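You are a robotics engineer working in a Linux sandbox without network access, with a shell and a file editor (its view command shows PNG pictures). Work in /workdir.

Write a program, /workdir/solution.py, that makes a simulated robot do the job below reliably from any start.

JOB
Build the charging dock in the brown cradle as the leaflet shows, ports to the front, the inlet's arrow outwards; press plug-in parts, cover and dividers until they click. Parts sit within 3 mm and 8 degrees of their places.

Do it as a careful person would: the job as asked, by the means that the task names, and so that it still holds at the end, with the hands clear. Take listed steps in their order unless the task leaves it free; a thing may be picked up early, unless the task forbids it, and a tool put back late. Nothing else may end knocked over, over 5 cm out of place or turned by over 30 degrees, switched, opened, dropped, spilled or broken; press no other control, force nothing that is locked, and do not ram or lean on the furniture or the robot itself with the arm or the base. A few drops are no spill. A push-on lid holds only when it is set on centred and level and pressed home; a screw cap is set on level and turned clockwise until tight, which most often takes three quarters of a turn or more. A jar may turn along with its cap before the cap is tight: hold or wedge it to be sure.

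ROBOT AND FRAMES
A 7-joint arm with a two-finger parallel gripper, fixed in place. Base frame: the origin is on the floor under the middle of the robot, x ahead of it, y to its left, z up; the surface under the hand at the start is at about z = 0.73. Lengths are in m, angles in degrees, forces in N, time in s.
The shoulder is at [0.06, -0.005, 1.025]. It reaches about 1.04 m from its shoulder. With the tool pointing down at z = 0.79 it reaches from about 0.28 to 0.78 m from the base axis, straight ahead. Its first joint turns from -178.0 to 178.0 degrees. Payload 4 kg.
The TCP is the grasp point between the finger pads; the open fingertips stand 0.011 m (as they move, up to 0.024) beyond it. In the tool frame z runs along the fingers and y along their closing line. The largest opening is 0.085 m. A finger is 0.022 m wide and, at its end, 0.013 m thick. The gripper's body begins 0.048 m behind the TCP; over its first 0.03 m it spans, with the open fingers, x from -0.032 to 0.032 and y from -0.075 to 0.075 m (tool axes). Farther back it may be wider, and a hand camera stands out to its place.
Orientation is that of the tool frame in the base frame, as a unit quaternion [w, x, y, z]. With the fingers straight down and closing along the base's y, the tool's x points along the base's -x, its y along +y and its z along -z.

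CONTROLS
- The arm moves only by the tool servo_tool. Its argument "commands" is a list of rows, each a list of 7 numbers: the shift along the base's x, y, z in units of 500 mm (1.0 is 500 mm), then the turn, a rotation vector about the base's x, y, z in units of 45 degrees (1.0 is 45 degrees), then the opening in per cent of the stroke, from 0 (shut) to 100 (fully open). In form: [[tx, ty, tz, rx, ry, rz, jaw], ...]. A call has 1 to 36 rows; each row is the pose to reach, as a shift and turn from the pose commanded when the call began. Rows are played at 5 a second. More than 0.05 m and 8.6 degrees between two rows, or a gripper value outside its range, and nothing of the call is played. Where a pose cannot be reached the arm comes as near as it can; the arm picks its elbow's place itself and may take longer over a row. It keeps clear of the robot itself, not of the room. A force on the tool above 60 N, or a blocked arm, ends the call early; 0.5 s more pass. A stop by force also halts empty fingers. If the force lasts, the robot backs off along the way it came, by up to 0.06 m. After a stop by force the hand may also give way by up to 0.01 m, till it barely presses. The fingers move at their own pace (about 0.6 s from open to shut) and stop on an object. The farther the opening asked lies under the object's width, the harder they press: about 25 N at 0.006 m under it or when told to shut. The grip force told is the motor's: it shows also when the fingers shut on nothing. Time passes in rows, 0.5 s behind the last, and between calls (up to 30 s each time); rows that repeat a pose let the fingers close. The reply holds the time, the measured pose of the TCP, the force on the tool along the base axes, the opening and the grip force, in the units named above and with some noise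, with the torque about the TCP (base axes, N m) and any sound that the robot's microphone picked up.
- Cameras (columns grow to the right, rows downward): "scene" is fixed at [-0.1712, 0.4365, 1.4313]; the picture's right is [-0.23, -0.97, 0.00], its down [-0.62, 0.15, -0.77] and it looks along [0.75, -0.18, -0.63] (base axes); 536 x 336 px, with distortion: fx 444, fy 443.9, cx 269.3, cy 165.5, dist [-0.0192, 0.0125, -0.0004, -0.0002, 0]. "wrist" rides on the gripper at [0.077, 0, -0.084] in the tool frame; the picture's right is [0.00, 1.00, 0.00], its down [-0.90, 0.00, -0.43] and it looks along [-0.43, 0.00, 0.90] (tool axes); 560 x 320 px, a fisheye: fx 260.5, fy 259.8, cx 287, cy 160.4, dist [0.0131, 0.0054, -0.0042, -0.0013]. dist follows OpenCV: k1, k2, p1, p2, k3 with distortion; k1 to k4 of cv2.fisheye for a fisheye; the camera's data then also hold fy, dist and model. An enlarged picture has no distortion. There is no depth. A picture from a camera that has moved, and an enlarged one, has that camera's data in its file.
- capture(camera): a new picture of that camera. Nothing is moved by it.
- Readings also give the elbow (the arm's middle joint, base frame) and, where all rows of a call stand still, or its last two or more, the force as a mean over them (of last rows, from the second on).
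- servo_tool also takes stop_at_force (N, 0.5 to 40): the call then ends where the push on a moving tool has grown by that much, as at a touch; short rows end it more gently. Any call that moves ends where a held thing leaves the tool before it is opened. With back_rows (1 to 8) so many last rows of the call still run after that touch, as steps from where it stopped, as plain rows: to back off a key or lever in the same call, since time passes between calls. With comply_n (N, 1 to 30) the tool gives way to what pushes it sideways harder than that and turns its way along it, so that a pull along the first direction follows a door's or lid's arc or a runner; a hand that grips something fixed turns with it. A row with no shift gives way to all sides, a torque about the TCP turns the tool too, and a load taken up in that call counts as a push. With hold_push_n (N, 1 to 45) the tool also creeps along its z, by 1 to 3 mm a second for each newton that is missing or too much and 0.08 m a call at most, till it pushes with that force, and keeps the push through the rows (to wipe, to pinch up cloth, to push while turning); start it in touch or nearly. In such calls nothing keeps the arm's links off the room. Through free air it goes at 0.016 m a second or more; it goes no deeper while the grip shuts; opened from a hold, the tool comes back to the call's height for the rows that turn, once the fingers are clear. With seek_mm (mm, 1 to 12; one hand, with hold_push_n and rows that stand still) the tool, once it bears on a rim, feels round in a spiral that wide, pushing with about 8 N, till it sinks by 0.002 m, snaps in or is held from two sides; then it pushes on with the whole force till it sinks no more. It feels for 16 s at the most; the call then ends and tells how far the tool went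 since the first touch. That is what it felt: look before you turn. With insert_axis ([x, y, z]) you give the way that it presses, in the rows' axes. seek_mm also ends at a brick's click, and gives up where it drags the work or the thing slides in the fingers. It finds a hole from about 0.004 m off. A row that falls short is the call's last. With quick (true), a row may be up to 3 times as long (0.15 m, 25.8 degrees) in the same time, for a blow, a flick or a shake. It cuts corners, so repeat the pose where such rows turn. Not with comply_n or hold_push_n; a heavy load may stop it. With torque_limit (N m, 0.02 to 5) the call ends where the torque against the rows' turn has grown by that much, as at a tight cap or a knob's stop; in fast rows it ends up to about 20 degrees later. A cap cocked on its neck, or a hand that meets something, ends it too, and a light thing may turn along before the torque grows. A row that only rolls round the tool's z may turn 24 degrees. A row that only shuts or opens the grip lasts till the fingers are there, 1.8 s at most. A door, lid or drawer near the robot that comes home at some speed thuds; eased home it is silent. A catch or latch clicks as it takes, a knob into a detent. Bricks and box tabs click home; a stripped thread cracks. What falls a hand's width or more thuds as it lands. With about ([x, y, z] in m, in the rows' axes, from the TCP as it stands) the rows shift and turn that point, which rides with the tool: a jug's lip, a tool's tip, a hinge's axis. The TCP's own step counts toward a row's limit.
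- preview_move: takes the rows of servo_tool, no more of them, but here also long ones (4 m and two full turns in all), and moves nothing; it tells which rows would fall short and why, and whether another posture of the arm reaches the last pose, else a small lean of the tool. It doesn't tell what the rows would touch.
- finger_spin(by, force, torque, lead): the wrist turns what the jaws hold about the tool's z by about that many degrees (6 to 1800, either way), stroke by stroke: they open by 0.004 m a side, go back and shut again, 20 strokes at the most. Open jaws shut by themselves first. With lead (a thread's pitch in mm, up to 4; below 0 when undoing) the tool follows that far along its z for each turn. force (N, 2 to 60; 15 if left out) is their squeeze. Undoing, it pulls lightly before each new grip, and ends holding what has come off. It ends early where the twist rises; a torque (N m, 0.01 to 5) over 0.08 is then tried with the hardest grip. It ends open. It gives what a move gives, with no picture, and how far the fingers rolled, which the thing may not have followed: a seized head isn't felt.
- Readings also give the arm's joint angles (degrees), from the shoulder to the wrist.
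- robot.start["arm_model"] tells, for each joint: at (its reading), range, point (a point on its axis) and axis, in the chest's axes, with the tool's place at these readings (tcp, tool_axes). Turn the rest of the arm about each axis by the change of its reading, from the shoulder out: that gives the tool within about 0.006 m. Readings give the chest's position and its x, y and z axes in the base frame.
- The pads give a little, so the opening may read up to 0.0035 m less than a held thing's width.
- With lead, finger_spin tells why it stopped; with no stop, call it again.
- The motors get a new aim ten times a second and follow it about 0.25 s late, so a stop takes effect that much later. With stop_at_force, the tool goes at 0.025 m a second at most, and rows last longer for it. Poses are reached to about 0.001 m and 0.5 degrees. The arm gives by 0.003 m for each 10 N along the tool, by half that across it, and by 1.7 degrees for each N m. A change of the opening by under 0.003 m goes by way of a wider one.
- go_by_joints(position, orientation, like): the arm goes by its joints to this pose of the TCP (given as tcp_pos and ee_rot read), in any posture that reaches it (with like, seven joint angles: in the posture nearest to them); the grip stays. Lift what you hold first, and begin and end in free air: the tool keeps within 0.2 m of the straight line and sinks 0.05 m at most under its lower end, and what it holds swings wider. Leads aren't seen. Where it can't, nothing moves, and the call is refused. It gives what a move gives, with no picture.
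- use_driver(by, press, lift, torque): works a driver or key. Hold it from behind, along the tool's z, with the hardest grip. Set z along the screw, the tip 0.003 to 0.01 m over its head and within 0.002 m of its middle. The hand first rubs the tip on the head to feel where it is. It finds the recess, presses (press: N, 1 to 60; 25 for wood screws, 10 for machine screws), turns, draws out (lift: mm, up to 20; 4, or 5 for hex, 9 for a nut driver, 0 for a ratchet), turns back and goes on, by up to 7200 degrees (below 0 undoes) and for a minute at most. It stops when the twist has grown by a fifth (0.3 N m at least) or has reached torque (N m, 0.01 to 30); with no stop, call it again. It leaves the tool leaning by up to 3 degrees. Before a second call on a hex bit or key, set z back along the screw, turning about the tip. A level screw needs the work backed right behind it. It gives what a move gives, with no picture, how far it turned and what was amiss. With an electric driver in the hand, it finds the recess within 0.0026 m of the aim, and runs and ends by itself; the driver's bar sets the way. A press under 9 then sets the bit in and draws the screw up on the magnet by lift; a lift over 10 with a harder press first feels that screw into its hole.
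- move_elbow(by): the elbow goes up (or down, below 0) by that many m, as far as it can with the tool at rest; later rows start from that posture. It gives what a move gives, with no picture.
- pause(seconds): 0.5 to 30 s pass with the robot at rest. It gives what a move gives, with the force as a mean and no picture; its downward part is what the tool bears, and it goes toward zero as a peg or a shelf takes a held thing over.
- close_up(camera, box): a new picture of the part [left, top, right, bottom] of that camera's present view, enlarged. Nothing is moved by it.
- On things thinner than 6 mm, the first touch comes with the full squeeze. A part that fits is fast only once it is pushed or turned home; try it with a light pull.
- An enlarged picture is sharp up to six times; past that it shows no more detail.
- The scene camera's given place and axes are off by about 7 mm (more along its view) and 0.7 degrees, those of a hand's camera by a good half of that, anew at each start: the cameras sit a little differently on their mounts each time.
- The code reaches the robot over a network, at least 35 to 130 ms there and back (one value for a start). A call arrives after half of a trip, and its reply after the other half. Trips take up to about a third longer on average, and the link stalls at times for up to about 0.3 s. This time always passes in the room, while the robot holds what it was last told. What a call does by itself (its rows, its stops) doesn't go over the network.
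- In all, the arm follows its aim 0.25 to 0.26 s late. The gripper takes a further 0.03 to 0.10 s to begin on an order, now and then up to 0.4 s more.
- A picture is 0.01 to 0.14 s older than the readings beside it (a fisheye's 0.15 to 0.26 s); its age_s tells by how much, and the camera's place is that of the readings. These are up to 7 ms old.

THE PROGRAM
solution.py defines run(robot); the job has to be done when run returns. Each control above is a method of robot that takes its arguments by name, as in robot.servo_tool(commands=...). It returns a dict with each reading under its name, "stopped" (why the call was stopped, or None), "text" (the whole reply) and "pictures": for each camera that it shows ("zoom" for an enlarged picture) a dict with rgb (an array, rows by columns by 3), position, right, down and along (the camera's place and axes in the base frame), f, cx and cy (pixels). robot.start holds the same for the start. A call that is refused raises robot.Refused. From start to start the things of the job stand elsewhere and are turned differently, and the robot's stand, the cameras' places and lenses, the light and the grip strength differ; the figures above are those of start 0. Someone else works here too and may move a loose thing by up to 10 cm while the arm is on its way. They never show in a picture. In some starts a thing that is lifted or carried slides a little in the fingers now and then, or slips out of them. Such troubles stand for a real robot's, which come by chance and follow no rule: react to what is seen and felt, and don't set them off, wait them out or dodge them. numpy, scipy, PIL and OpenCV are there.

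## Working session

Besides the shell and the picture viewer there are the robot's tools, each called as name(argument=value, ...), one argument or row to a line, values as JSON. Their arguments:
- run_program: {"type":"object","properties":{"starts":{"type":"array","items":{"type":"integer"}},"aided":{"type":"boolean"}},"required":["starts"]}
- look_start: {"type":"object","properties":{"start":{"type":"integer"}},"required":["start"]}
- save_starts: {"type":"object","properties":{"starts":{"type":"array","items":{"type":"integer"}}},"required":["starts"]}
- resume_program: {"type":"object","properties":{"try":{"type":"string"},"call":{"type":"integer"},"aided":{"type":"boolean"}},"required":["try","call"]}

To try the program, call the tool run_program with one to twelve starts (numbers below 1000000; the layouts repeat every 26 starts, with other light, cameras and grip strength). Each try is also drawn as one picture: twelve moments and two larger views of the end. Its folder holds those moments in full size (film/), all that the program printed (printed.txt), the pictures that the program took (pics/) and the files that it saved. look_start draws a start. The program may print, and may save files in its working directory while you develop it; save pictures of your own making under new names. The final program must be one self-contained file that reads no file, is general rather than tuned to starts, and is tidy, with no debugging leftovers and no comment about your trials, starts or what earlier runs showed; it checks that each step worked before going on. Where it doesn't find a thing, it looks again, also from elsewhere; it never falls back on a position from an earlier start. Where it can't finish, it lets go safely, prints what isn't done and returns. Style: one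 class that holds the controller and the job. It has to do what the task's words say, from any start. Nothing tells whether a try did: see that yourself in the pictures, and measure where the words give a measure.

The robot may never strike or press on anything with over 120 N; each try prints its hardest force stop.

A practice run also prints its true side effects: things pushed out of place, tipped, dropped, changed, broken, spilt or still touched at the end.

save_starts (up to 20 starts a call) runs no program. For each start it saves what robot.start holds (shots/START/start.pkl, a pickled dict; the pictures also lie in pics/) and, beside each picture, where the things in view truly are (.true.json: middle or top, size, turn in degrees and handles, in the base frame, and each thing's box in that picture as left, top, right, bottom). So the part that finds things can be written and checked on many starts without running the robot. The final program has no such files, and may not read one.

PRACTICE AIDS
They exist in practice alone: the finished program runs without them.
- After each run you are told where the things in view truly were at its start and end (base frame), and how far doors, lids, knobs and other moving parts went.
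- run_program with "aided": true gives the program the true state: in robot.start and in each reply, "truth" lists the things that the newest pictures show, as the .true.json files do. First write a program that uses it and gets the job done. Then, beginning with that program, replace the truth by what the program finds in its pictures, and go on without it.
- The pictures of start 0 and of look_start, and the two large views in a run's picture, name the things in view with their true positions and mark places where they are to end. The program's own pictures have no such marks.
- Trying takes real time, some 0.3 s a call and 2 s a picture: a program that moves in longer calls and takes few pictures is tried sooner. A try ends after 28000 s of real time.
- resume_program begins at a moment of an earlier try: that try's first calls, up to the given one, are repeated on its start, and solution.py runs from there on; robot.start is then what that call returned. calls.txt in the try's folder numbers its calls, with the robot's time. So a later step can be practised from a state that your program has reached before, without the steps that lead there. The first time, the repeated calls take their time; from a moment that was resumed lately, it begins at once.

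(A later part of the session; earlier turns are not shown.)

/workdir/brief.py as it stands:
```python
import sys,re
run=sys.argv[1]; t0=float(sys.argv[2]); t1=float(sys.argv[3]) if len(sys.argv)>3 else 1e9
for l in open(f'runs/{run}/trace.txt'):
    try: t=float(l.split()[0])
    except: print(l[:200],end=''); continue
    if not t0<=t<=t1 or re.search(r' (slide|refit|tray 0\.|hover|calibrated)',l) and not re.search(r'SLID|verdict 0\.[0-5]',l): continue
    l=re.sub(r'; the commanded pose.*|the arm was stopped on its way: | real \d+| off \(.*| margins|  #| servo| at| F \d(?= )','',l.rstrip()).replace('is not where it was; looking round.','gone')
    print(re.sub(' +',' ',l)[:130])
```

run_program(
  starts=[54,74,79,77,57,76,56,61,62,66,68,69],
)

```text
start 54: the program ran to its end; ended at 2083 s after 1127 calls; force stops 0; side effects: dock tray tipped; dock port on the floor; dock divider on the floor; dock divider on the floor; dock divider on the floor; dock tray on the floor; picture: runs/031_start54/film.png
truly, at the start (base frame, m): dock case middle [0.45, 0.528, 0.738], turned -49.0 degrees; main board middle [0.842, 0.175, 0.739], turned 39.0 degrees; mains inlet middle [0.334, 0.519, 0.743], turned -179.0 degrees; insulating wall middle [0.403, 0.423, 0.751], turned -45.0 degrees; small fan middle [0.274, 0.452, 0.745], turned -102.0 degrees; fuse carrier middle [0.599, 0.397, 0.751], turned 45.0 degrees; heat sink middle [0.279, 0.507, 0.743], turned 167.0 degrees; heat sink middle [0.467, 0.208, 0.743], turned -91.0 degrees; blue port module middle [0.392, 0.364, 0.751], turned 135.0 degrees; orange port module middle [0.388, 0.265, 0.743], turned 110.0 degrees; blue port module middle [0.601, 0.179, 0.738], turned 62.0 degrees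; blue port module middle [0.582, 0.372, 0.745], turned 167.0 degrees; orange port module middle [0.542, 0.129, 0.743], turned -165.0 degrees; dock cover middle [0.684, 0.081, 0.748], turned 107.0 degrees; teal divider middle [0.47, 0.356, 0.765], turned -45.0 degrees; teal divider middle [0.503, 0.323, 0.765], turned -45.0 degrees
truly, at the end (base frame, m): dock case middle [0.619, 0.351, 0.746], turned -45.0 degrees; main board middle [0.623, 0.348, 0.754], turned -45.0 degrees; mains inlet middle [0.563, 0.407, 0.755], turned -45.0 degrees; insulating wall middle [0.573, 0.397, 0.758], turned -45.0 degrees; small fan middle [0.678, 0.292, 0.757], turned 135.0 degrees; fuse carrier middle [0.596, 0.393, 0.761], turned 136.0 degrees; heat sink middle [0.614, 0.375, 0.761], turned 135.0 degrees; heat sink middle [0.65, 0.338, 0.761], turned -45.0 degrees; blue port module middle [0.579, 0.293, 0.739], turned 176.0 degrees; blue port module middle [0.576, 0.371, 0.761], turned -44.0 degrees; orange port module middle [0.594, 0.353, 0.761], turned -45.0 degrees; dock cover middle [0.684, 0.081, 0.748], turned 107.0 degrees; teal divider middle [0.147, 0.116, 0.069], turned -4.0 degrees; teal divider middle [0.229, 0.362, 0.002], turned 103.0 degrees; teal divider middle [0.103, 0.307, 0.002], turned 77.0 degrees; teal divider middle [0.235, 0.119, 0.002], turned 88.0 degrees
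Not fitted: blue, blue, orange, cover, divider, divider, divider, divider

start 74: the program ran to its end; ended at 1885 s after 987 calls; force stops 0; side effects: none; picture: runs/031_start74/film.png
truly, at the start (base frame, m): dock case middle [0.237, 0.724, 0.738], turned -40.0 degrees; main board middle [0.541, 0.368, 0.739], turned -59.0 degrees; mains inlet middle [0.158, 0.668, 0.753], turned -45.0 degrees; insulating wall middle [0.191, 0.635, 0.751], turned -45.0 degrees; small fan middle [0.125, 0.573, 0.745], turned -136.0 degrees; fuse carrier middle [0.323, 0.849, 0.742], turned 99.0 degrees; heat sink middle [0.116, 0.723, 0.743], turned 163.0 degrees; heat sink middle [0.07, 0.647, 0.743], turned -87.0 degrees; blue port module middle [0.423, 0.449, 0.737], turned -168.0 degrees; orange port module middle [0.259, 0.423, 0.738], turned 136.0 degrees; blue port module middle [0.36, 0.53, 0.741], turned 137.0 degrees; blue port module middle [0.408, 0.571, 0.746], turned -150.0 degrees; orange port module middle [0.45, 0.515, 0.751], turned -91.0 degrees; dock cover middle [0.443, 0.325, 0.748], turned -50.0 degrees; teal divider middle [0.258, 0.568, 0.765], turned -45.0 degrees; teal divider middle [0.291, 0.535, 0.765], turned -45.0 degrees
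truly, at the end (base frame, m): dock case middle [0.407, 0.562, 0.746], turned -45.0 degrees; dock cover middle [0.407, 0.562, 0.767], turned -45.0 degrees; teal divider middle [0.391, 0.577, 0.807], turned -45.0 degrees; teal divider middle [0.453, 0.515, 0.807], turned -45.0 degrees; teal divider middle [0.422, 0.546, 0.807], turned -44.0 degrees; teal divider middle [0.36, 0.608, 0.807], turned -44.0 degrees; dock leaflet middle [0.511, 0.682, 0.863], turned -44.0 degrees; beige kit tray middle [0.241, 0.552, 0.737], turned -45.0 degrees; wide usb plug middle [0.645, 0.29, 0.735], turned -45.0 degrees
The dock is built.

start 79: the program ran to its end; ended at 1184 s after 563 calls; force stops 0; side effects: none; picture: runs/031_start79/film.png
truly, at the start (base frame, m): dock case middle [0.794, 0.038, 0.738], turned -139.0 degrees; main board middle [0.438, -0.313, 0.739], turned -44.0 degrees; mains inlet middle [0.802, 0.19, 0.743], turned 105.0 degrees; insulating wall middle [0.706, 0.092, 0.751], turned -135.0 degrees; small fan middle [0.517, 0.066, 0.745], turned 130.0 degrees; fuse carrier middle [0.761, 0.166, 0.742], turned -167.0 degrees; heat sink middle [0.73, 0.224, 0.743], turned 13.0 degrees; heat sink middle [0.462, -0.004, 0.743], turned -14.0 degrees; blue port module middle [0.745, 0.118, 0.752], turned 42.0 degrees; orange port module middle [0.654, -0.115, 0.751], turned 75.0 degrees; blue port module middle [0.93, -0.049, 0.738], turned 111.0 degrees; blue port module middle [0.786, 0.138, 0.743], turned -79.0 degrees; orange port module middle [0.66, 0.216, 0.743], turned -15.0 degrees; dock cover middle [0.367, -0.197, 0.748], turned -135.0 degrees; teal divider middle [0.639, 0.026, 0.765], turned -135.0 degrees;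 teal divider middle [0.606, -0.008, 0.765], turned -135.0 degrees
truly, at the end (base frame, m): dock case middle [0.633, -0.124, 0.746], turned -135.0 degrees; main board middle [0.63, -0.128, 0.754], turned -135.0 degrees; mains inlet middle [0.689, -0.067, 0.755], turned -135.0 degrees; insulating wall middle [0.679, -0.078, 0.758], turned -135.0 degrees; small fan middle [0.574, -0.184, 0.757], turned 45.0 degrees; fuse carrier middle [0.676, -0.101, 0.761], turned -135.0 degrees; heat sink middle [0.657, -0.119, 0.761], turned 45.0 degrees; heat sink middle [0.621, -0.156, 0.761], turned 44.0 degrees; blue port module middle [0.619, -0.116, 0.762], turned -135.0 degrees; orange port module middle [0.636, -0.099, 0.761], turned -135.0 degrees; blue port module middle [0.951, -0.058, 0.738], turned 141.0 degrees; blue port module middle [0.654, -0.081, 0.761], turned -135.0 degrees; orange port module middle [0.66, 0.216, 0.743], turned -15.0 degrees; dock cover middle [0.367, -0.197, 0.748], turned -135.0 degrees; teal divider middle [0.639, 0.026, 0.765], turned -135.0 degrees; teal divider middle [0.606, -0.008, 0.765], turned -135.0 degrees
Not fitted: blue, orange, cover, divider, divider, divider, divider

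start 77: the program ran to its end; ended at 1860 s after 971 calls; force stops 0; side effects: none; picture: runs/031_start77/film.png
truly, at the start (base frame, m): dock case middle [0.516, 0.38, 0.738], turned -48.0 degrees; main board middle [0.933, 0.051, 0.739], turned 38.0 degrees; mains inlet middle [0.319, 0.302, 0.743], turned 58.0 degrees; insulating wall middle [0.474, 0.281, 0.751], turned -45.0 degrees; small fan middle [0.662, 0.24, 0.753], turned 100.0 degrees; fuse carrier middle [0.386, 0.336, 0.742], turned -131.0 degrees; heat sink middle [0.426, 0.172, 0.743], turned 107.0 degrees; heat sink middle [0.524, 0.062, 0.737], turned -63.0 degrees; blue port module middle [0.553, 0.448, 0.737], turned 158.0 degrees; orange port module middle [0.374, 0.208, 0.743], turned -75.0 degrees; blue port module middle [0.678, -0.084, 0.737], turned -53.0 degrees; blue port module middle [0.759, -0.028, 0.737], turned -159.0 degrees; orange port module middle [0.499, 0.109, 0.743], turned -67.0 degrees; dock cover middle [0.751, 0.054, 0.748], turned -133.0 degrees; teal divider middle [0.54, 0.215, 0.765], turned -45.0 degrees; teal divider middle [0.573, 0.182, 0.765], turned -45.0 degrees
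truly, at the end (base frame, m): dock case middle [0.689, 0.208, 0.746], turned -45.0 degrees; dock cover middle [0.689, 0.208, 0.767], turned -45.0 degrees; teal divider middle [0.736, 0.162, 0.807], turned -44.0 degrees; teal divider middle [0.642, 0.254, 0.807], turned -44.0 degrees; teal divider middle [0.705, 0.193, 0.807], turned -45.0 degrees; teal divider middle [0.674, 0.223, 0.807], turned -45.0 degrees; dock leaflet middle [0.792, 0.334, 0.863], turned -45.0 degrees; beige kit tray middle [0.523, 0.198, 0.737], turned -45.0 degrees; wide usb plug middle [0.928, -0.063, 0.735], turned -45.0 degrees; orange charger middle [1.006, -0.015, 0.74], turned -45.0 degrees; white lead middle [0.887, -0.135, 0.733]
The dock is built.

start 57: the program ran to its end; ended at 1385 s after 760 calls; force stops 0; side effects: none; picture: runs/031_start57/film.png
truly, at the start (base frame, m): dock case middle [0.31, 0.588, 0.738], turned -43.0 degrees; main board middle [0.609, 0.209, 0.739], turned -54.0 degrees; mains inlet middle [0.291, 0.531, 0.743], turned -135.0 degrees; insulating wall middle [0.262, 0.494, 0.751], turned -45.0 degrees; small fan middle [0.507, 0.247, 0.745], turned 111.0 degrees; fuse carrier middle [0.163, 0.426, 0.742], turned -69.0 degrees; heat sink middle [0.207, 0.383, 0.743], turned -131.0 degrees; heat sink middle [0.338, 0.641, 0.743], turned 35.0 degrees; blue port module middle [0.409, 0.464, 0.746], turned -177.0 degrees; orange port module middle [0.249, 0.355, 0.743], turned 20.0 degrees; blue port module middle [0.309, 0.301, 0.738], turned 98.0 degrees; blue port module middle [0.361, 0.261, 0.738], turned 78.0 degrees; orange port module middle [0.622, 0.316, 0.743], turned 125.0 degrees; dock cover middle [0.474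, 0.163, 0.748], turned 130.0 degrees; teal divider middle [0.328, 0.427, 0.765], turned -45.0 degrees; teal divider middle [0.361, 0.394, 0.765], turned -45.0 degrees
truly, at the end (base frame, m): dock case middle [0.477, 0.421, 0.746], turned -45.0 degrees; dock cover middle [0.477, 0.421, 0.767], turned -45.0 degrees; teal divider middle [0.492, 0.405, 0.807], turned -46.0 degrees; teal divider middle [0.43, 0.468, 0.807], turned -45.0 degrees; teal divider middle [0.523, 0.374, 0.807], turned -45.0 degrees; teal divider middle [0.461, 0.436, 0.807], turned -45.0 degrees; dock leaflet middle [0.59, 0.533, 0.863], turned -45.0 degrees; beige kit tray middle [0.311, 0.41, 0.737], turned -45.0 degrees; wide usb plug middle [0.716, 0.149, 0.735], turned -45.0 degrees; orange charger middle [0.794, 0.197, 0.74], turned -45.0 degrees; white lead middle [0.675, 0.077, 0.733]
The dock is built.

start 76: the program ran to its end; ended at 2009 s after 1038 calls; force stops 0; side effects: none; picture: runs/031_start76/film.png
truly, at the start (base frame, m): dock case middle [0.381, 0.588, 0.738], turned -43.0 degrees; main board middle [0.711, 0.26, 0.739], turned -38.0 degrees; mains inlet middle [0.52, 0.459, 0.751], turned -68.0 degrees; insulating wall middle [0.332, 0.493, 0.751], turned -45.0 degrees; small fan middle [0.198, 0.561, 0.745], turned -40.0 degrees; fuse carrier middle [0.417, 0.486, 0.735], turned 144.0 degrees; heat sink middle [0.209, 0.469, 0.743], turned 25.0 degrees; heat sink middle [0.467, 0.529, 0.746], turned 136.0 degrees; blue port module middle [0.246, 0.609, 0.738], turned -91.0 degrees; orange port module middle [0.543, 0.142, 0.743], turned 174.0 degrees; blue port module middle [0.613, 0.281, 0.738], turned 34.0 degrees;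 blue port module middle [0.48, 0.406, 0.738], turned -139.0 degrees; orange port module middle [0.64, 0.241, 0.743], turned 148.0 degrees; dock cover middle [0.605, 0.175, 0.748], turned -49.0 degrees; teal divider middle [0.399, 0.427, 0.765], turned -45.0 degrees; teal divider middle [0.432, 0.394, 0.765], turned -45.0 degrees
truly, at the end (base frame, m): dock case middle [0.548, 0.42, 0.746], turned -45.0 degrees; dock cover middle [0.548, 0.42, 0.767], turned -45.0 degrees; teal divider middle [0.502, 0.467, 0.807], turned -45.0 degrees; teal divider middle [0.533, 0.436, 0.807], turned -45.0 degrees; teal divider middle [0.595, 0.374, 0.807], turned -44.0 degrees; teal divider middle [0.564, 0.405, 0.807], turned -45.0 degrees; dock leaflet middle [0.665, 0.528, 0.863], turned -46.0 degrees; beige kit tray middle [0.382, 0.411, 0.737], turned -45.0 degrees; wide usb plug middle [0.787, 0.149, 0.735], turned -45.0 degrees; orange charger middle [0.865, 0.197, 0.74], turned -45.0 degrees; white lead middle [0.746, 0.077, 0.733]
The dock is built.

start 56: the program ran to its end; ended at 1506 s after 825 calls; force stops 0; side effects: none; picture: runs/031_start56/film.png
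truly, at the start (base frame, m): dock case middle [0.374, 0.588, 0.738], turned -49.0 degrees; main board middle [0.78, 0.258, 0.739], turned 72.0 degrees; mains inlet middle [0.442, 0.681, 0.743], turned -129.0 degrees; insulating wall middle [0.332, 0.493, 0.751], turned -45.0 degrees; small fan middle [0.3, 0.385, 0.745], turned -136.0 degrees; fuse carrier middle [0.247, 0.435, 0.742], turned -38.0 degrees; heat sink middle [0.19, 0.477, 0.743], turned 78.0 degrees; heat sink middle [0.226, 0.561, 0.743], turned -97.0 degrees; blue port module middle [0.587, 0.391, 0.746], turned 127.0 degrees; orange port module middle [0.35, 0.346, 0.743], turned -103.0 degrees; blue port module middle [0.496, 0.446, 0.751], turned 26.0 degrees; blue port module middle [0.478, 0.239, 0.739], turned -121.0 degrees; orange port module middle [0.503, 0.181, 0.743], turned -115.0 degrees; dock cover middle [0.628, 0.193, 0.748], turned 161.0 degrees; teal divider middle [0.399, 0.427, 0.765], turned -45.0 degrees; teal divider middle [0.432, 0.394, 0.765], turned -45.0 degrees
truly, at the end (base frame, m): dock case middle [0.548, 0.421, 0.746], turned -45.0 degrees; dock cover middle [0.548, 0.421, 0.767], turned -45.0 degrees; teal divider middle [0.595, 0.375, 0.807], turned -45.0 degrees; teal divider middle [0.564, 0.405, 0.807], turned -45.0 degrees; teal divider middle [0.532, 0.436, 0.807], turned -45.0 degrees; teal divider middle [0.501, 0.467, 0.807], turned -44.0 degrees; dock leaflet middle [0.66, 0.533, 0.863], turned -45.0 degrees; beige kit tray middle [0.382, 0.41, 0.737], turned -45.0 degrees; wide usb plug middle [0.787, 0.149, 0.735], turned -45.0 degrees; orange charger middle [0.865, 0.197, 0.74], turned -45.0 degrees; white lead middle [0.746, 0.077, 0.733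]
The dock is built.

start 61: the program ran to its end; ended at 1363 s after 771 calls; force stops 0; side effects: none; picture: runs/031_start61/film.png
truly, at the start (base frame, m): dock case middle [0.448, 0.518, 0.738], turned -46.0 degrees; main board middle [0.815, 0.107, 0.739], turned -136.0 degrees; mains inlet middle [0.383, 0.442, 0.753], turned -45.0 degrees; insulating wall middle [0.416, 0.409, 0.751], turned -45.0 degrees; small fan middle [0.6, 0.355, 0.753], turned 9.0 degrees; fuse carrier middle [0.49, 0.563, 0.742], turned -87.0 degrees; heat sink middle [0.421, 0.247, 0.743], turned -16.0 degrees; heat sink middle [0.34, 0.507, 0.743], turned -58.0 degrees; blue port module middle [0.689, 0.213, 0.737], turned -87.0 degrees; orange port module middle [0.641, 0.329, 0.751], turned -142.0 degrees; blue port module middle [0.67, 0.295, 0.745], turned -77.0 degrees; blue port module middle [0.259, 0.451, 0.737], turned -81.0 degrees; orange port module middle [0.756, 0.19, 0.743], turned -167.0 degrees; dock cover middle [0.684, 0.066, 0.748], turned -53.0 degrees; teal divider middle [0.483, 0.343, 0.765], turned -45.0 degrees; teal divider middle [0.517, 0.31, 0.765], turned -45.0 degrees
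truly, at the end (base frame, m): dock case middle [0.619, 0.35, 0.746], turned -45.0 degrees; dock cover middle [0.619, 0.35, 0.767], turned -45.0 degrees; teal divider middle [0.603, 0.366, 0.807], turned -45.0 degrees; teal divider middle [0.634, 0.335, 0.807], turned -45.0 degrees; teal divider middle [0.572, 0.397, 0.807], turned -45.0 degrees; teal divider middle [0.666, 0.303, 0.807], turned -45.0 degrees; dock leaflet middle [0.731, 0.462, 0.863], turned -45.0 degrees; beige kit tray middle [0.466, 0.326, 0.737], turned -45.0 degrees; wide usb plug middle [0.857, 0.078, 0.735], turned -45.0 degrees; orange charger middle [0.936, 0.126, 0.74], turned -45.0 degrees; white lead middle [0.816, 0.007, 0.733]
The dock is built.

start 62: the program ran to its end; ended at 2671 s after 1078 calls; force stops 0; side effects: none; picture: runs/031_start62/film.png
truly, at the start (base frame, m): dock case middle [0.38, 0.59, 0.738], turned -44.0 degrees; main board middle [0.694, 0.247, 0.739], turned -103.0 degrees; mains inlet middle [0.468, 0.695, 0.743], turned 173.0 degrees; insulating wall middle [0.332, 0.493, 0.751], turned -45.0 degrees; small fan middle [0.442, 0.216, 0.745], turned -141.0 degrees; fuse carrier middle [0.248, 0.565, 0.742], turned 43.0 degrees; heat sink middle [0.353, 0.303, 0.743], turned -155.0 degrees; heat sink middle [0.317, 0.348, 0.743], turned -96.0 degrees; blue port module middle [0.58, 0.396, 0.745], turned -132.0 degrees; orange port module middle [0.56, 0.416, 0.745], turned -151.0 degrees; blue port module middle [0.186, 0.498, 0.738], turned -16.0 degrees; blue port module middle [0.278, 0.413, 0.738], turned 129.0 degrees; orange port module middle [0.548, 0.34, 0.738], turned -145.0 degrees; dock cover middle [0.593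, 0.164, 0.748], turned -36.0 degrees; teal divider middle [0.399, 0.427, 0.765], turned -45.0 degrees; teal divider middle [0.432, 0.394, 0.765], turned -45.0 degrees
truly, at the end (base frame, m): dock case middle [0.549, 0.42, 0.746], turned -45.0 degrees; main board middle [0.553, 0.417, 0.754], turned -45.0 degrees; mains inlet middle [0.492, 0.476, 0.755], turned -45.0 degrees; insulating wall middle [0.502, 0.466, 0.758], turned -45.0 degrees; small fan middle [0.608, 0.362, 0.757], turned 135.0 degrees; fuse carrier middle [0.248, 0.565, 0.742], turned 43.0 degrees; heat sink middle [0.504, 0.379, 0.745], turned -58.0 degrees; heat sink middle [0.544, 0.444, 0.761], turned -45.0 degrees; blue port module middle [0.345, 0.401, 0.751], turned 135.0 degrees; orange port module middle [0.258, 0.488, 0.751], turned 136.0 degrees; blue port module middle [0.186, 0.498, 0.738], turned -16.0 degrees; blue port module middle [0.278, 0.413, 0.738], turned 129.0 degrees; orange port module middle [0.548, 0.34, 0.738], turned -145.0 degrees; dock cover middle [0.593, 0.164, 0.748], turned -36.0 degrees; teal divider middle [0.399, 0.427, 0.765], turned -45.0 degrees; teal divider middle [0.432, 0.394, 0.765], turned -45.0 degrees
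Not fitted: sink, fuse, blue, orange, blue, blue, orange, cover, divider, divider, divider, divider

start 66: the program ran to its end; ended at 1676 s after 904 calls; force stops 0; side effects: none; picture: runs/031_start66/film.png
truly, at the start (base frame, m): dock case middle [0.394, 0.517, 0.738], turned -44.0 degrees; main board middle [0.677, 0.178, 0.739], turned 158.0 degrees; mains inlet middle [0.223, 0.526, 0.743], turned 33.0 degrees; insulating wall middle [0.332, 0.423, 0.751], turned -45.0 degrees; small fan middle [0.279, 0.526, 0.745], turned 126.0 degrees; fuse carrier middle [0.283, 0.321, 0.735], turned -43.0 degrees; heat sink middle [0.183, 0.428, 0.743], turned 48.0 degrees; heat sink middle [0.514, 0.381, 0.751], turned 126.0 degrees; blue port module middle [0.512, 0.129, 0.737], turned 68.0 degrees; orange port module middle [0.486, 0.647, 0.743], turned 0.0 degrees; blue port module middle [0.423, 0.183, 0.737], turned 19.0 degrees; blue port module middle [0.359, 0.461, 0.739], turned -48.0 degrees; orange port module middle [0.678, -0.003, 0.743], turned -119.0 degrees; dock cover middle [0.612, 0.111, 0.748], turned -45.0 degrees; teal divider middle [0.399, 0.356, 0.765], turned -45.0 degrees; teal divider middle [0.432, 0.323, 0.765], turned -45.0 degrees
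truly, at the end (base frame, m): dock case middle [0.548, 0.35, 0.746], turned -45.0 degrees; dock cover middle [0.548, 0.35, 0.767], turned -45.0 degrees; teal divider middle [0.532, 0.366, 0.807], turned -45.0 degrees; teal divider middle [0.501, 0.397, 0.807], turned -45.0 degrees; teal divider middle [0.563, 0.335, 0.807], turned -45.0 degrees; teal divider middle [0.594, 0.304, 0.807], turned -45.0 degrees; dock leaflet middle [0.66, 0.462, 0.863], turned -45.0 degrees; beige kit tray middle [0.382, 0.339, 0.737], turned -45.0 degrees; wide usb plug middle [0.787, 0.078, 0.735], turned -45.0 degrees; orange charger middle [0.865, 0.126, 0.74], turned -45.0 degrees; white lead middle [0.746, 0.007, 0.733]
The dock is built.

start 68: the program ran to its end; ended at 1351 s after 751 calls; force stops 0; side effects: none; picture: runs/031_start68/film.png
truly, at the start (base frame, m): dock case middle [0.516, 0.363, 0.738], turned 141.0 degrees; main board middle [0.89, 0.057, 0.739], turned 44.0 degrees; mains inlet middle [0.552, 0.445, 0.743], turned 92.0 degrees; insulating wall middle [0.474, 0.281, 0.751], turned -45.0 degrees; small fan middle [0.382, 0.391, 0.745], turned -69.0 degrees; fuse carrier middle [0.406, 0.198, 0.742], turned 120.0 degrees; heat sink middle [0.404, 0.358, 0.743], turned -163.0 degrees; heat sink middle [0.54, 0.049, 0.743], turned 40.0 degrees; blue port module middle [0.669, 0.249, 0.746], turned -162.0 degrees; orange port module middle [0.446, 0.168, 0.743], turned 5.0 degrees; blue port module middle [0.761, 0.057, 0.738], turned 173.0 degrees; blue port module middle [0.35, 0.318, 0.737], turned -162.0 degrees; orange port module middle [0.595, 0.016, 0.743], turned 125.0 degrees; dock cover middle [0.726, -0.047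, 0.748], turned 146.0 degrees; teal divider middle [0.54, 0.215, 0.765], turned -45.0 degrees; teal divider middle [0.573, 0.182, 0.765], turned -45.0 degrees
truly, at the end (base frame, m): dock case middle [0.69, 0.209, 0.746], turned -45.0 degrees; dock cover middle [0.69, 0.209, 0.767], turned -45.0 degrees; teal divider middle [0.674, 0.224, 0.807], turned -45.0 degrees; teal divider middle [0.736, 0.162, 0.807], turned -45.0 degrees; teal divider middle [0.705, 0.193, 0.807], turned -45.0 degrees; teal divider middle [0.643, 0.255, 0.807], turned -45.0 degrees; dock leaflet middle [0.799, 0.324, 0.863], turned -46.0 degrees; beige kit tray middle [0.523, 0.198, 0.737], turned -45.0 degrees; wide usb plug middle [0.928, -0.063, 0.735], turned -45.0 degrees; orange charger middle [1.006, -0.015, 0.74], turned -45.0 degrees
The dock is built.

start 69: the program ran to its end; ended at 1268 s after 726 calls; force stops 0; side effects: none; picture: runs/031_start69/film.png
truly, at the start (base frame, m): dock case middle [0.692, 0.245, 0.738], turned -84.0 degrees; main board middle [0.698, -0.195, 0.739], turned -102.0 degrees; mains inlet middle [0.81, 0.289, 0.743], turned 23.0 degrees; insulating wall middle [0.588, 0.204, 0.751], turned -89.0 degrees; small fan middle [0.612, -0.119, 0.745], turned -122.0 degrees; fuse carrier middle [0.492, 0.332, 0.742], turned -47.0 degrees; heat sink middle [0.482, 0.143, 0.743], turned 111.0 degrees; heat sink middle [0.587, 0.328, 0.743], turned 106.0 degrees; blue port module middle [0.467, 0.252, 0.738], turned -103.0 degrees; orange port module middle [0.467, 0.011, 0.743], turned 148.0 degrees; blue port module middle [0.484, -0.145, 0.737], turned 167.0 degrees; blue port module middle [0.542, 0.324,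 0.737], turned 103.0 degrees; orange port module middle [0.631, -0.163, 0.743], turned 173.0 degrees; dock cover middle [0.538, -0.19, 0.748], turned -91.0 degrees; teal divider middle [0.59, 0.11, 0.765], turned -89.0 degrees; teal divider middle [0.591, 0.063, 0.765], turned -89.0 degrees
truly, at the end (base frame, m): dock case middle [0.684, 0.009, 0.746], turned -90.0 degrees; dock cover middle [0.684, 0.009, 0.767], turned -90.0 degrees; teal divider middle [0.684, 0.031, 0.807], turned -90.0 degrees; teal divider middle [0.684, 0.075, 0.807], turned -90.0 degrees; teal divider middle [0.684, -0.013, 0.807], turned -90.0 degrees; teal divider middle [0.685, -0.057, 0.807], turned -90.0 degrees; dock leaflet middle [0.846, -0.007, 0.863], turned -90.0 degrees; beige kit tray middle [0.565, 0.109, 0.737], turned -89.0 degrees; wide usb plug middle [0.661, -0.351, 0.735], turned -90.0 degrees; orange charger middle [0.751, -0.372, 0.74], turned -90.0 degrees
The dock is built.
```

```bash
cd /workdir; grep -h 'end real' runs/031_start*/trace.txt; grep -c CRASH runs/031_start*/trace.txt | tr '\n' ' '; for s in 74 77 57 76 56 61 66 68 69; do echo == $s; grep -E '!!|rake|press on|refused' runs/031_start$s/trace.txt | cut -c1-110; done; echo; python3 brief.py 031_start54 800 1500 | awk '/step 8/{f=1} f' | head -70
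```

```text
2083 end real 6084 cpu 508 MB 231
1506 end real 3171 cpu 331 MB 287
1385 end real 2978 cpu 322 MB 248
1363 end real 2858 cpu 258 MB 271
2671 end real 5156 cpu 1118 MB 277
1676 end real 3622 cpu 430 MB 234
1351 end real 2916 cpu 274 MB 251
1268 end real 2644 cpu 215 MB 258
1885 end real 3657 cpu 415 MB 302
2009 end real 3987 cpu 473 MB 231
1860 end real 3747 cpu 415 MB 270
1184 end real 2619 cpu 433 MB 301
runs/031_start54/trace.txt:0 runs/031_start56/trace.txt:0 runs/031_start57/trace.txt:0 runs/031_start61/trace.txt:0 runs/031_start62/trace.txt:0 runs/031_start66/trace.txt:0 runs/031_start68/trace.txt:0 runs/031_start69/trace.txt:0 runs/031_start74/trace.txt:0 runs/031_start76/trace.txt:0 runs/031_start77/trace.txt:0 runs/031_start79/trace.txt:0 == 74
  55 !! Trouble: the hand's camera could not be calibrated
 632 rake fuse [332. 824. 769.] [317. 850. 769.] [ 0.75  0.45 -0.49]
 690 rake fuse [317. 863. 760.] [247. 793. 760.] [ 0.49  0.5  -0.71]
 742 rake fuse [274. 843. 759.] [248. 747. 759.] [ 0.16  0.5  -0.85]
 945 !! Trouble: the fuse could not be brought to its place
1868 press on divider 0.4 [0 0]
1885 !! The dock is built.
== 77
 246 !! The sink is not where it was; looking round.
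 824 !! Trouble: the arm was stopped on its way: the held thing left the tool; the commanded pose is now the m
 825 !! The fuse has slipped out.
1860 !! The dock is built.
== 57
1385 !! The dock is built.
== 76
 185 !! Trouble: the board has moved
 356 !! Trouble: the wall does not sit in its place
 624 !! The sink is not where it was; looking round.
1437 !! The blue has slipped out.
1440 !! Trouble: the blue is no longer in the hand
2009 !! The dock is built.
== 56
 195 !! Trouble: the case has moved
1020 !! The blue has slipped out.
1020 !! Trouble: the blue is no longer in the hand
1023 !! Looking from elsewhere: the arm was stopped on its way: the held thing left the tool; the commanded po
1506 !! The dock is built.
== 61
 378 refused [ 44.   43.4  -0.4  93.3 104.5 -30.7 109.2] [ 15.  34.   0. 115.  65. -23. -41.] [597. 257. 884.]
1363 !! The dock is built.
== 66
 115 !! Trouble: the sink has moved
1010 !! The blue has slipped out.
1010 !! Trouble: the blue is no longer in the hand
1014 !! Looking from elsewhere: the arm was stopped on its way: the held thing left the tool; the commanded po
1227 !! Trouble: the arm was stopped on its way: the held thing left the tool; the commanded pose is now the m
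1228 !! The blue has slipped out.
1676 !! The dock is built.
== 68
 666 !! Trouble: the fingers met something at the blue
1351 !! The dock is built.
== 69
1268 !! The dock is built.

 896 === step 8 blue call 447
 941 refused [10.9 55.9 0.3 45.6 -8.1 65.8 31.6] [ 28. 61. -0. 40. 22. 72. 107.] [747. 242. 891.]
 975 !! Trouble: the tray was not where it had been
 975 === step 8 blue call 491
 990 499 stop3 [ 0.4 0.4 -0.5] w 18.1 touch
 992 put blue (0.9 -0.1 -0.5 | -0.0 -0.4 0.4)
1008 inspect blue 0.87 lead 0.12
1008 plan blue > board cost 4.0 w 14.0 [6. 3.] tilts 1 0
1022 gripped blue width 13.9 for 14.0
1037 526 stop4 [0.4 0.1 4.4] w 13.9 touch
1039 527 stop10 [ 0.4 0.7 -0.4] w 13.9 snap
1042 put blue (-0.2 0.8 -0.4 | 0.1 0.0 0.2)
1048 after blue (0.2 -0.1 0.0 | -0.0 0.0 0.1) 0.80 0.88 lead -0.00 view 104
1048 === step 9 orange call 533
1063 inspect orange 0.93 lead 0.08
1063 plan orange > board cost 3.8 w 14.0 [6. 1.7] tilts 2 0
1079 gripped orange width 14.4 for 14.0
1099 559 stop4 [ 0.2 -0.3 4.4] w 14.2 touch
1101 560 stop10 [ 0.1 -0.2 1.2] w 14.2 touch snap
1104 put orange (0.3 -0.0 1.2 | 0.1 0.0 0.1)
1109 after orange (0.0 0.6 0.0 | -0.0 -0.0 0.2) 0.78 0.67 lead -0.00 view 109
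1109 === step 10 blue call 565
1125 inspect blue 0.81 lead 0.12
1125 plan blue > tray cost 9.9 w 18.0 [6. 6.] tilts 10 15
1143 gripped blue width 17.9 for 18.0
1143 581 stop12 False w 17.9 touch
1148 !! Trouble: the blue is stuck
1148 === step 10 blue call 584
1159 inspect blue 0.90 lead 0.22
1159 plan blue > tray cost 14.0 w 18.0 [6. 6.] tilts 15 75
1179 gripped blue width 18.6 for 18.0
1225 refused [ 22. 58.4 2.9 40.1 7.7 70.4 -42.9] [ 4. 55. -0. 51. -21. 62. -116.] [764. 146. 891.]
1265 !! Trouble: the tray was not where it had been
1265 === step 10 blue call 648
1324 refused [ 21.7 58.7 2.4 39.4 7.8 71.1 -42.6] [ 28. 61. -0. 40. 22. 72. 107.] [747. 242. 891.]
1342 690 go_by False w 18.2 thud, thud, thud, thud
1358 !! Trouble: the tray was not where it had been
1358 === step 10 blue call 701
1406 refused [ 21.5 58.7 1.9 39.6 8.3 71. -42.7] [ 4. 55. -0. 51. -21. 62. -116.] [764. 146. 891.]
1428 refused [ 36.1 33. -1.3 96.9 -28.4 50.9 -78.7] [69. 66. -0. 28. 22. 86. 89.] [417. 612. 891.]
1450 !! Trouble: the tray was not where it had been
1450 === step 10 blue call 753
```

```bash
cd /workdir; python3 brief.py 031_start79 850 1500 | head -60; echo; python3 brief.py 031_start62 500 2700 | awk '/step 5/{f=1} f' | head -120
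```

```text
 884 inspect blue 0.92 lead 0.28
 884 !! Trouble: there is no way to grip the blue
 884 === step 11 blue call 485
 911 inspect blue 0.93 lead 0.26
 911 rake blue [926. -41. 763.] [952. -56. 763.] [ 0.58 -0.52 -0.62]
 944 499 stop8 False w 0.0 touch
 965 inspect blue 0.93 lead 0.27
 965 !! Trouble: there is no way to grip the blue
 965 === step 11 blue call 511
 988 inspect blue 0.93 lead 0.26
 988 !! Trouble: there is no way to grip the blue
 988 === step 11 blue call 518
1014 inspect blue 0.93 lead 0.26
1014 !! Trouble: there is no way to grip the blue
1014 === step 11 blue call 525
1046 inspect blue 0.93 lead 0.26
1046 !! Trouble: there is no way to grip the blue
1046 === step 11 blue call 532
1079 inspect blue 0.93 lead 0.26
1079 !! Trouble: there is no way to grip the blue
1079 === step 11 blue call 539
1104 inspect blue 0.93 lead 0.26
1104 !! Trouble: there is no way to grip the blue
1104 === step 11 blue call 546
1130 inspect blue 0.93 lead 0.26
1130 !! Trouble: there is no way to grip the blue
1130 === step 11 blue call 553
1155 inspect blue 0.93 lead 0.26
1155 !! Trouble: there is no way to grip the blue
1184 !! Not fitted: blue, orange, cover, divider, divider, divider, divider
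1184 end cpu 433 MB 301

 562 === step 5 sink call 318
 576 inspect sink 0.92 lead -0.00
 576 plan sink > board cost 2.1 w 14.0 [6. 6.] tilts 0 0
 593 hover sink verdict 0.00 change (-0.0 0.0 -0.0 | 0.0 -0.0 -0.1) view 63
 593 !! Trouble: the sink has moved
 593 === step 5 sink call 331
 604 inspect sink 0.90 lead -0.00
 604 plan sink > board cost 2.2 w 14.0 [6. 6.] tilts 0 0
 613 344 stop5 False w 25.9 touch
 618 !! Trouble: the fingers met something the sink
 618 === step 5 sink call 347
 626 inspect sink 0.87 lead 0.00
 626 plan sink > board cost 2.7 w 18.0 [6. 6.] tilts 1 0
 636 360 stop5 False w 30.1 touch
 642 !! Trouble: the fingers met something the sink
 642 === step 5 sink call 363
 659 inspect sink 0.34
 659 !! The sink gone
 678 found sink 0.77 [ -55. -221. 14.] [0.01 0. 1. ]
 693 inspect sink 0.89 lead 0.00
 693 plan sink > board cost 2.6 w 18.0 [6. 6.] tilts 0 0
 708 gripped sink width 18.0 for 18.0
 715 401 go_by False w 0.0 the held thing left the tool
 718 !! Trouble: the held thing left the tool
 718 === step 5 sink call 402
 719 !! The sink has slipped out.
 736 found sink 0.55 [ -3. -37. 25.] [-1. -0.07 0. ]
 777 inspect sink 0.43
 777 !! The sink gone
 849 found orange 0.66 [ 58. -57. 7.] [-0.03 -0.93 0.36]
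 849 found sink 0.53 [-56. -12. 25.] [-0.96 -0.21 -0.18]
 888 inspect sink 0.53 lead -0.00
 909 inspect sink 0.46
 909 !! Trouble: the sink was not found
 909 === step 5 sink call 468
 943 found sink 0.53 [ 1. -16. 34.] [-1. 0.09 -0.02]
 979 inspect sink 0.45
 979 !! The sink gone
1051 found orange 0.68 [ 57. -57. 8.] [-0.01 -1. 0.02]
1051 found sink 0.50 [ -1. -58. 21.] [-0.96 -0.13 0.24]
1110 inspect sink 0.56 lead -0.00
1122 inspect sink 0.48
1122 !! Trouble: the sink was not found
1122 === step 5 sink call 538
1146 found orange 0.64 [ 57. -57. 8.] [-0.02 -1. 0. ]
1146 found sink 0.60 [ -85. -205. 14.] [0.01 0.03 1. ]
1146 found sink 0.50 [ 0. -58. 23.] [-0.93 -0.21 0.31]
1188 inspect sink 0.58 lead 0.00
1201 inspect sink 0.47
1201 !! The sink gone
1265 found orange 0.63 [ 57. -57. 8.] [ 0. -1. 0.06]
1265 found sink 0.51 [-53. 3. 27.] [0.57 0.08 0.82]
1329 inspect sink 0.45
1329 !! Trouble: the sink was not found
1329 === step 5 sink call 604
1357 inspect sink 0.86 lead 0.00
1357 plan sink > board cost 2.3 w 14.0 [6. 6.] tilts 0 0
1374 gripped sink width 14.2 for 14.0
1388 629 stop4 [1.2 0.6 1.3] w 14.2 touch snap
1391 put sink (0.3 1.4 1.3 | 0.2 0.2 -0.0)
1396 after sink (-0.2 1.1 0.0 | -0.0 -0.0 -0.2) 0.61 0.70 lead -0.00 view 147
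1396 === step 6 sink call 634
1422 found sink 0.53 [-22. -35. 26.] [-0.99 -0.13 0.02]
1451 inspect sink 0.58 lead 0.00
1471 inspect sink 0.46
1471 !! The sink gone
1538 found sink 0.54 [ -0. -59. 23.] [-0.98 -0.17 0.09]
1585 inspect sink 0.49
1585 !! Trouble: the sink was not found
1585 === step 6 sink call 704
1626 found orange 0.63 [ 57. -57. 8.] [-0.04 -1. 0.01]
1626 found sink 0.44 [-25. -11. 22.] [-0.99 0.08 -0.13]
1705 found orange 0.64 [ 57. -57. 8.] [-0. -0.99 0.1 ]
1705 found sink 0.51 [ 57. -14. 24.] [ 1. -0.05 0.03]
1764 inspect sink 0.37
1764 !! Trouble: the sink was not found
1764 === step 6 sink call 761
1797 found sink 0.53 [ 57. -14. 22.] [0.99 0.04 0.14]
1826 inspect sink 0.54 lead 0.00
1848 inspect sink 0.51 lead -0.00
1861 inspect sink 0.44
1861 !! The sink gone
1931 found sink 0.51 [ 13. -34. 23.] [-1. 0.05 -0.06]
1961 inspect sink 0.59 lead 0.00
1980 inspect sink 0.45
1980 !! Trouble: the sink was not found
1980 === step 6 sink call 832
2008 found orange 0.57 [ 57. -57. 8.] [-0.03 -1. -0.02]
2008 found sink 0.56 [-70. -24. 54.] [-1. -0.01 0.01]
2059 inspect sink 0.47
2059 !! The sink gone
2121 found sink 0.46 [ 26. -14. 25.] [ 1. 0. -0.02]
2121 !! Trouble: the sink was not found
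2121 === step 6 sink call 888
2168 found sink 0.45 [ 40. -15. 26.] [ 0.99 -0.01 -0.12]
2234 found sink 0.47 [-45. 23. 37.] [-1. -0. -0.04]
2285 inspect sink 0.41
2285 !! Trouble: the sink was not found
2285 === step 6 sink call 943
2316 found sink 0.49 [ 26. -19. 35.] [-1. 0.07 -0.04]
2362 inspect sink 0.46
2362 !! The sink gone
2440 found sink 0.50 [ 12. -33. 29.] [ 0.48 -0.88 -0. ]
2480 inspect sink 0.42
2480 !! Trouble: the sink was not found
2480 === step 6 sink call 1010
2510 found sink 0.47 [42. 17. 33.] [ 0.98 -0.09 -0.19]
2532 inspect sink 0.51 lead 0.00
2549 inspect sink 0.50
2549 !! The sink gone
2615 found sink 0.52 [ 65. -15. 34.] [ 1. -0.02 -0.01]
2658 inspect sink 0.38
2658 !! Trouble: the sink was not found
2671 !! Not fitted: sink, fuse, blue, orange, blue, blue, orange, cover, divider, divider, divider, divider
2671 end cpu 1118 MB 277
```

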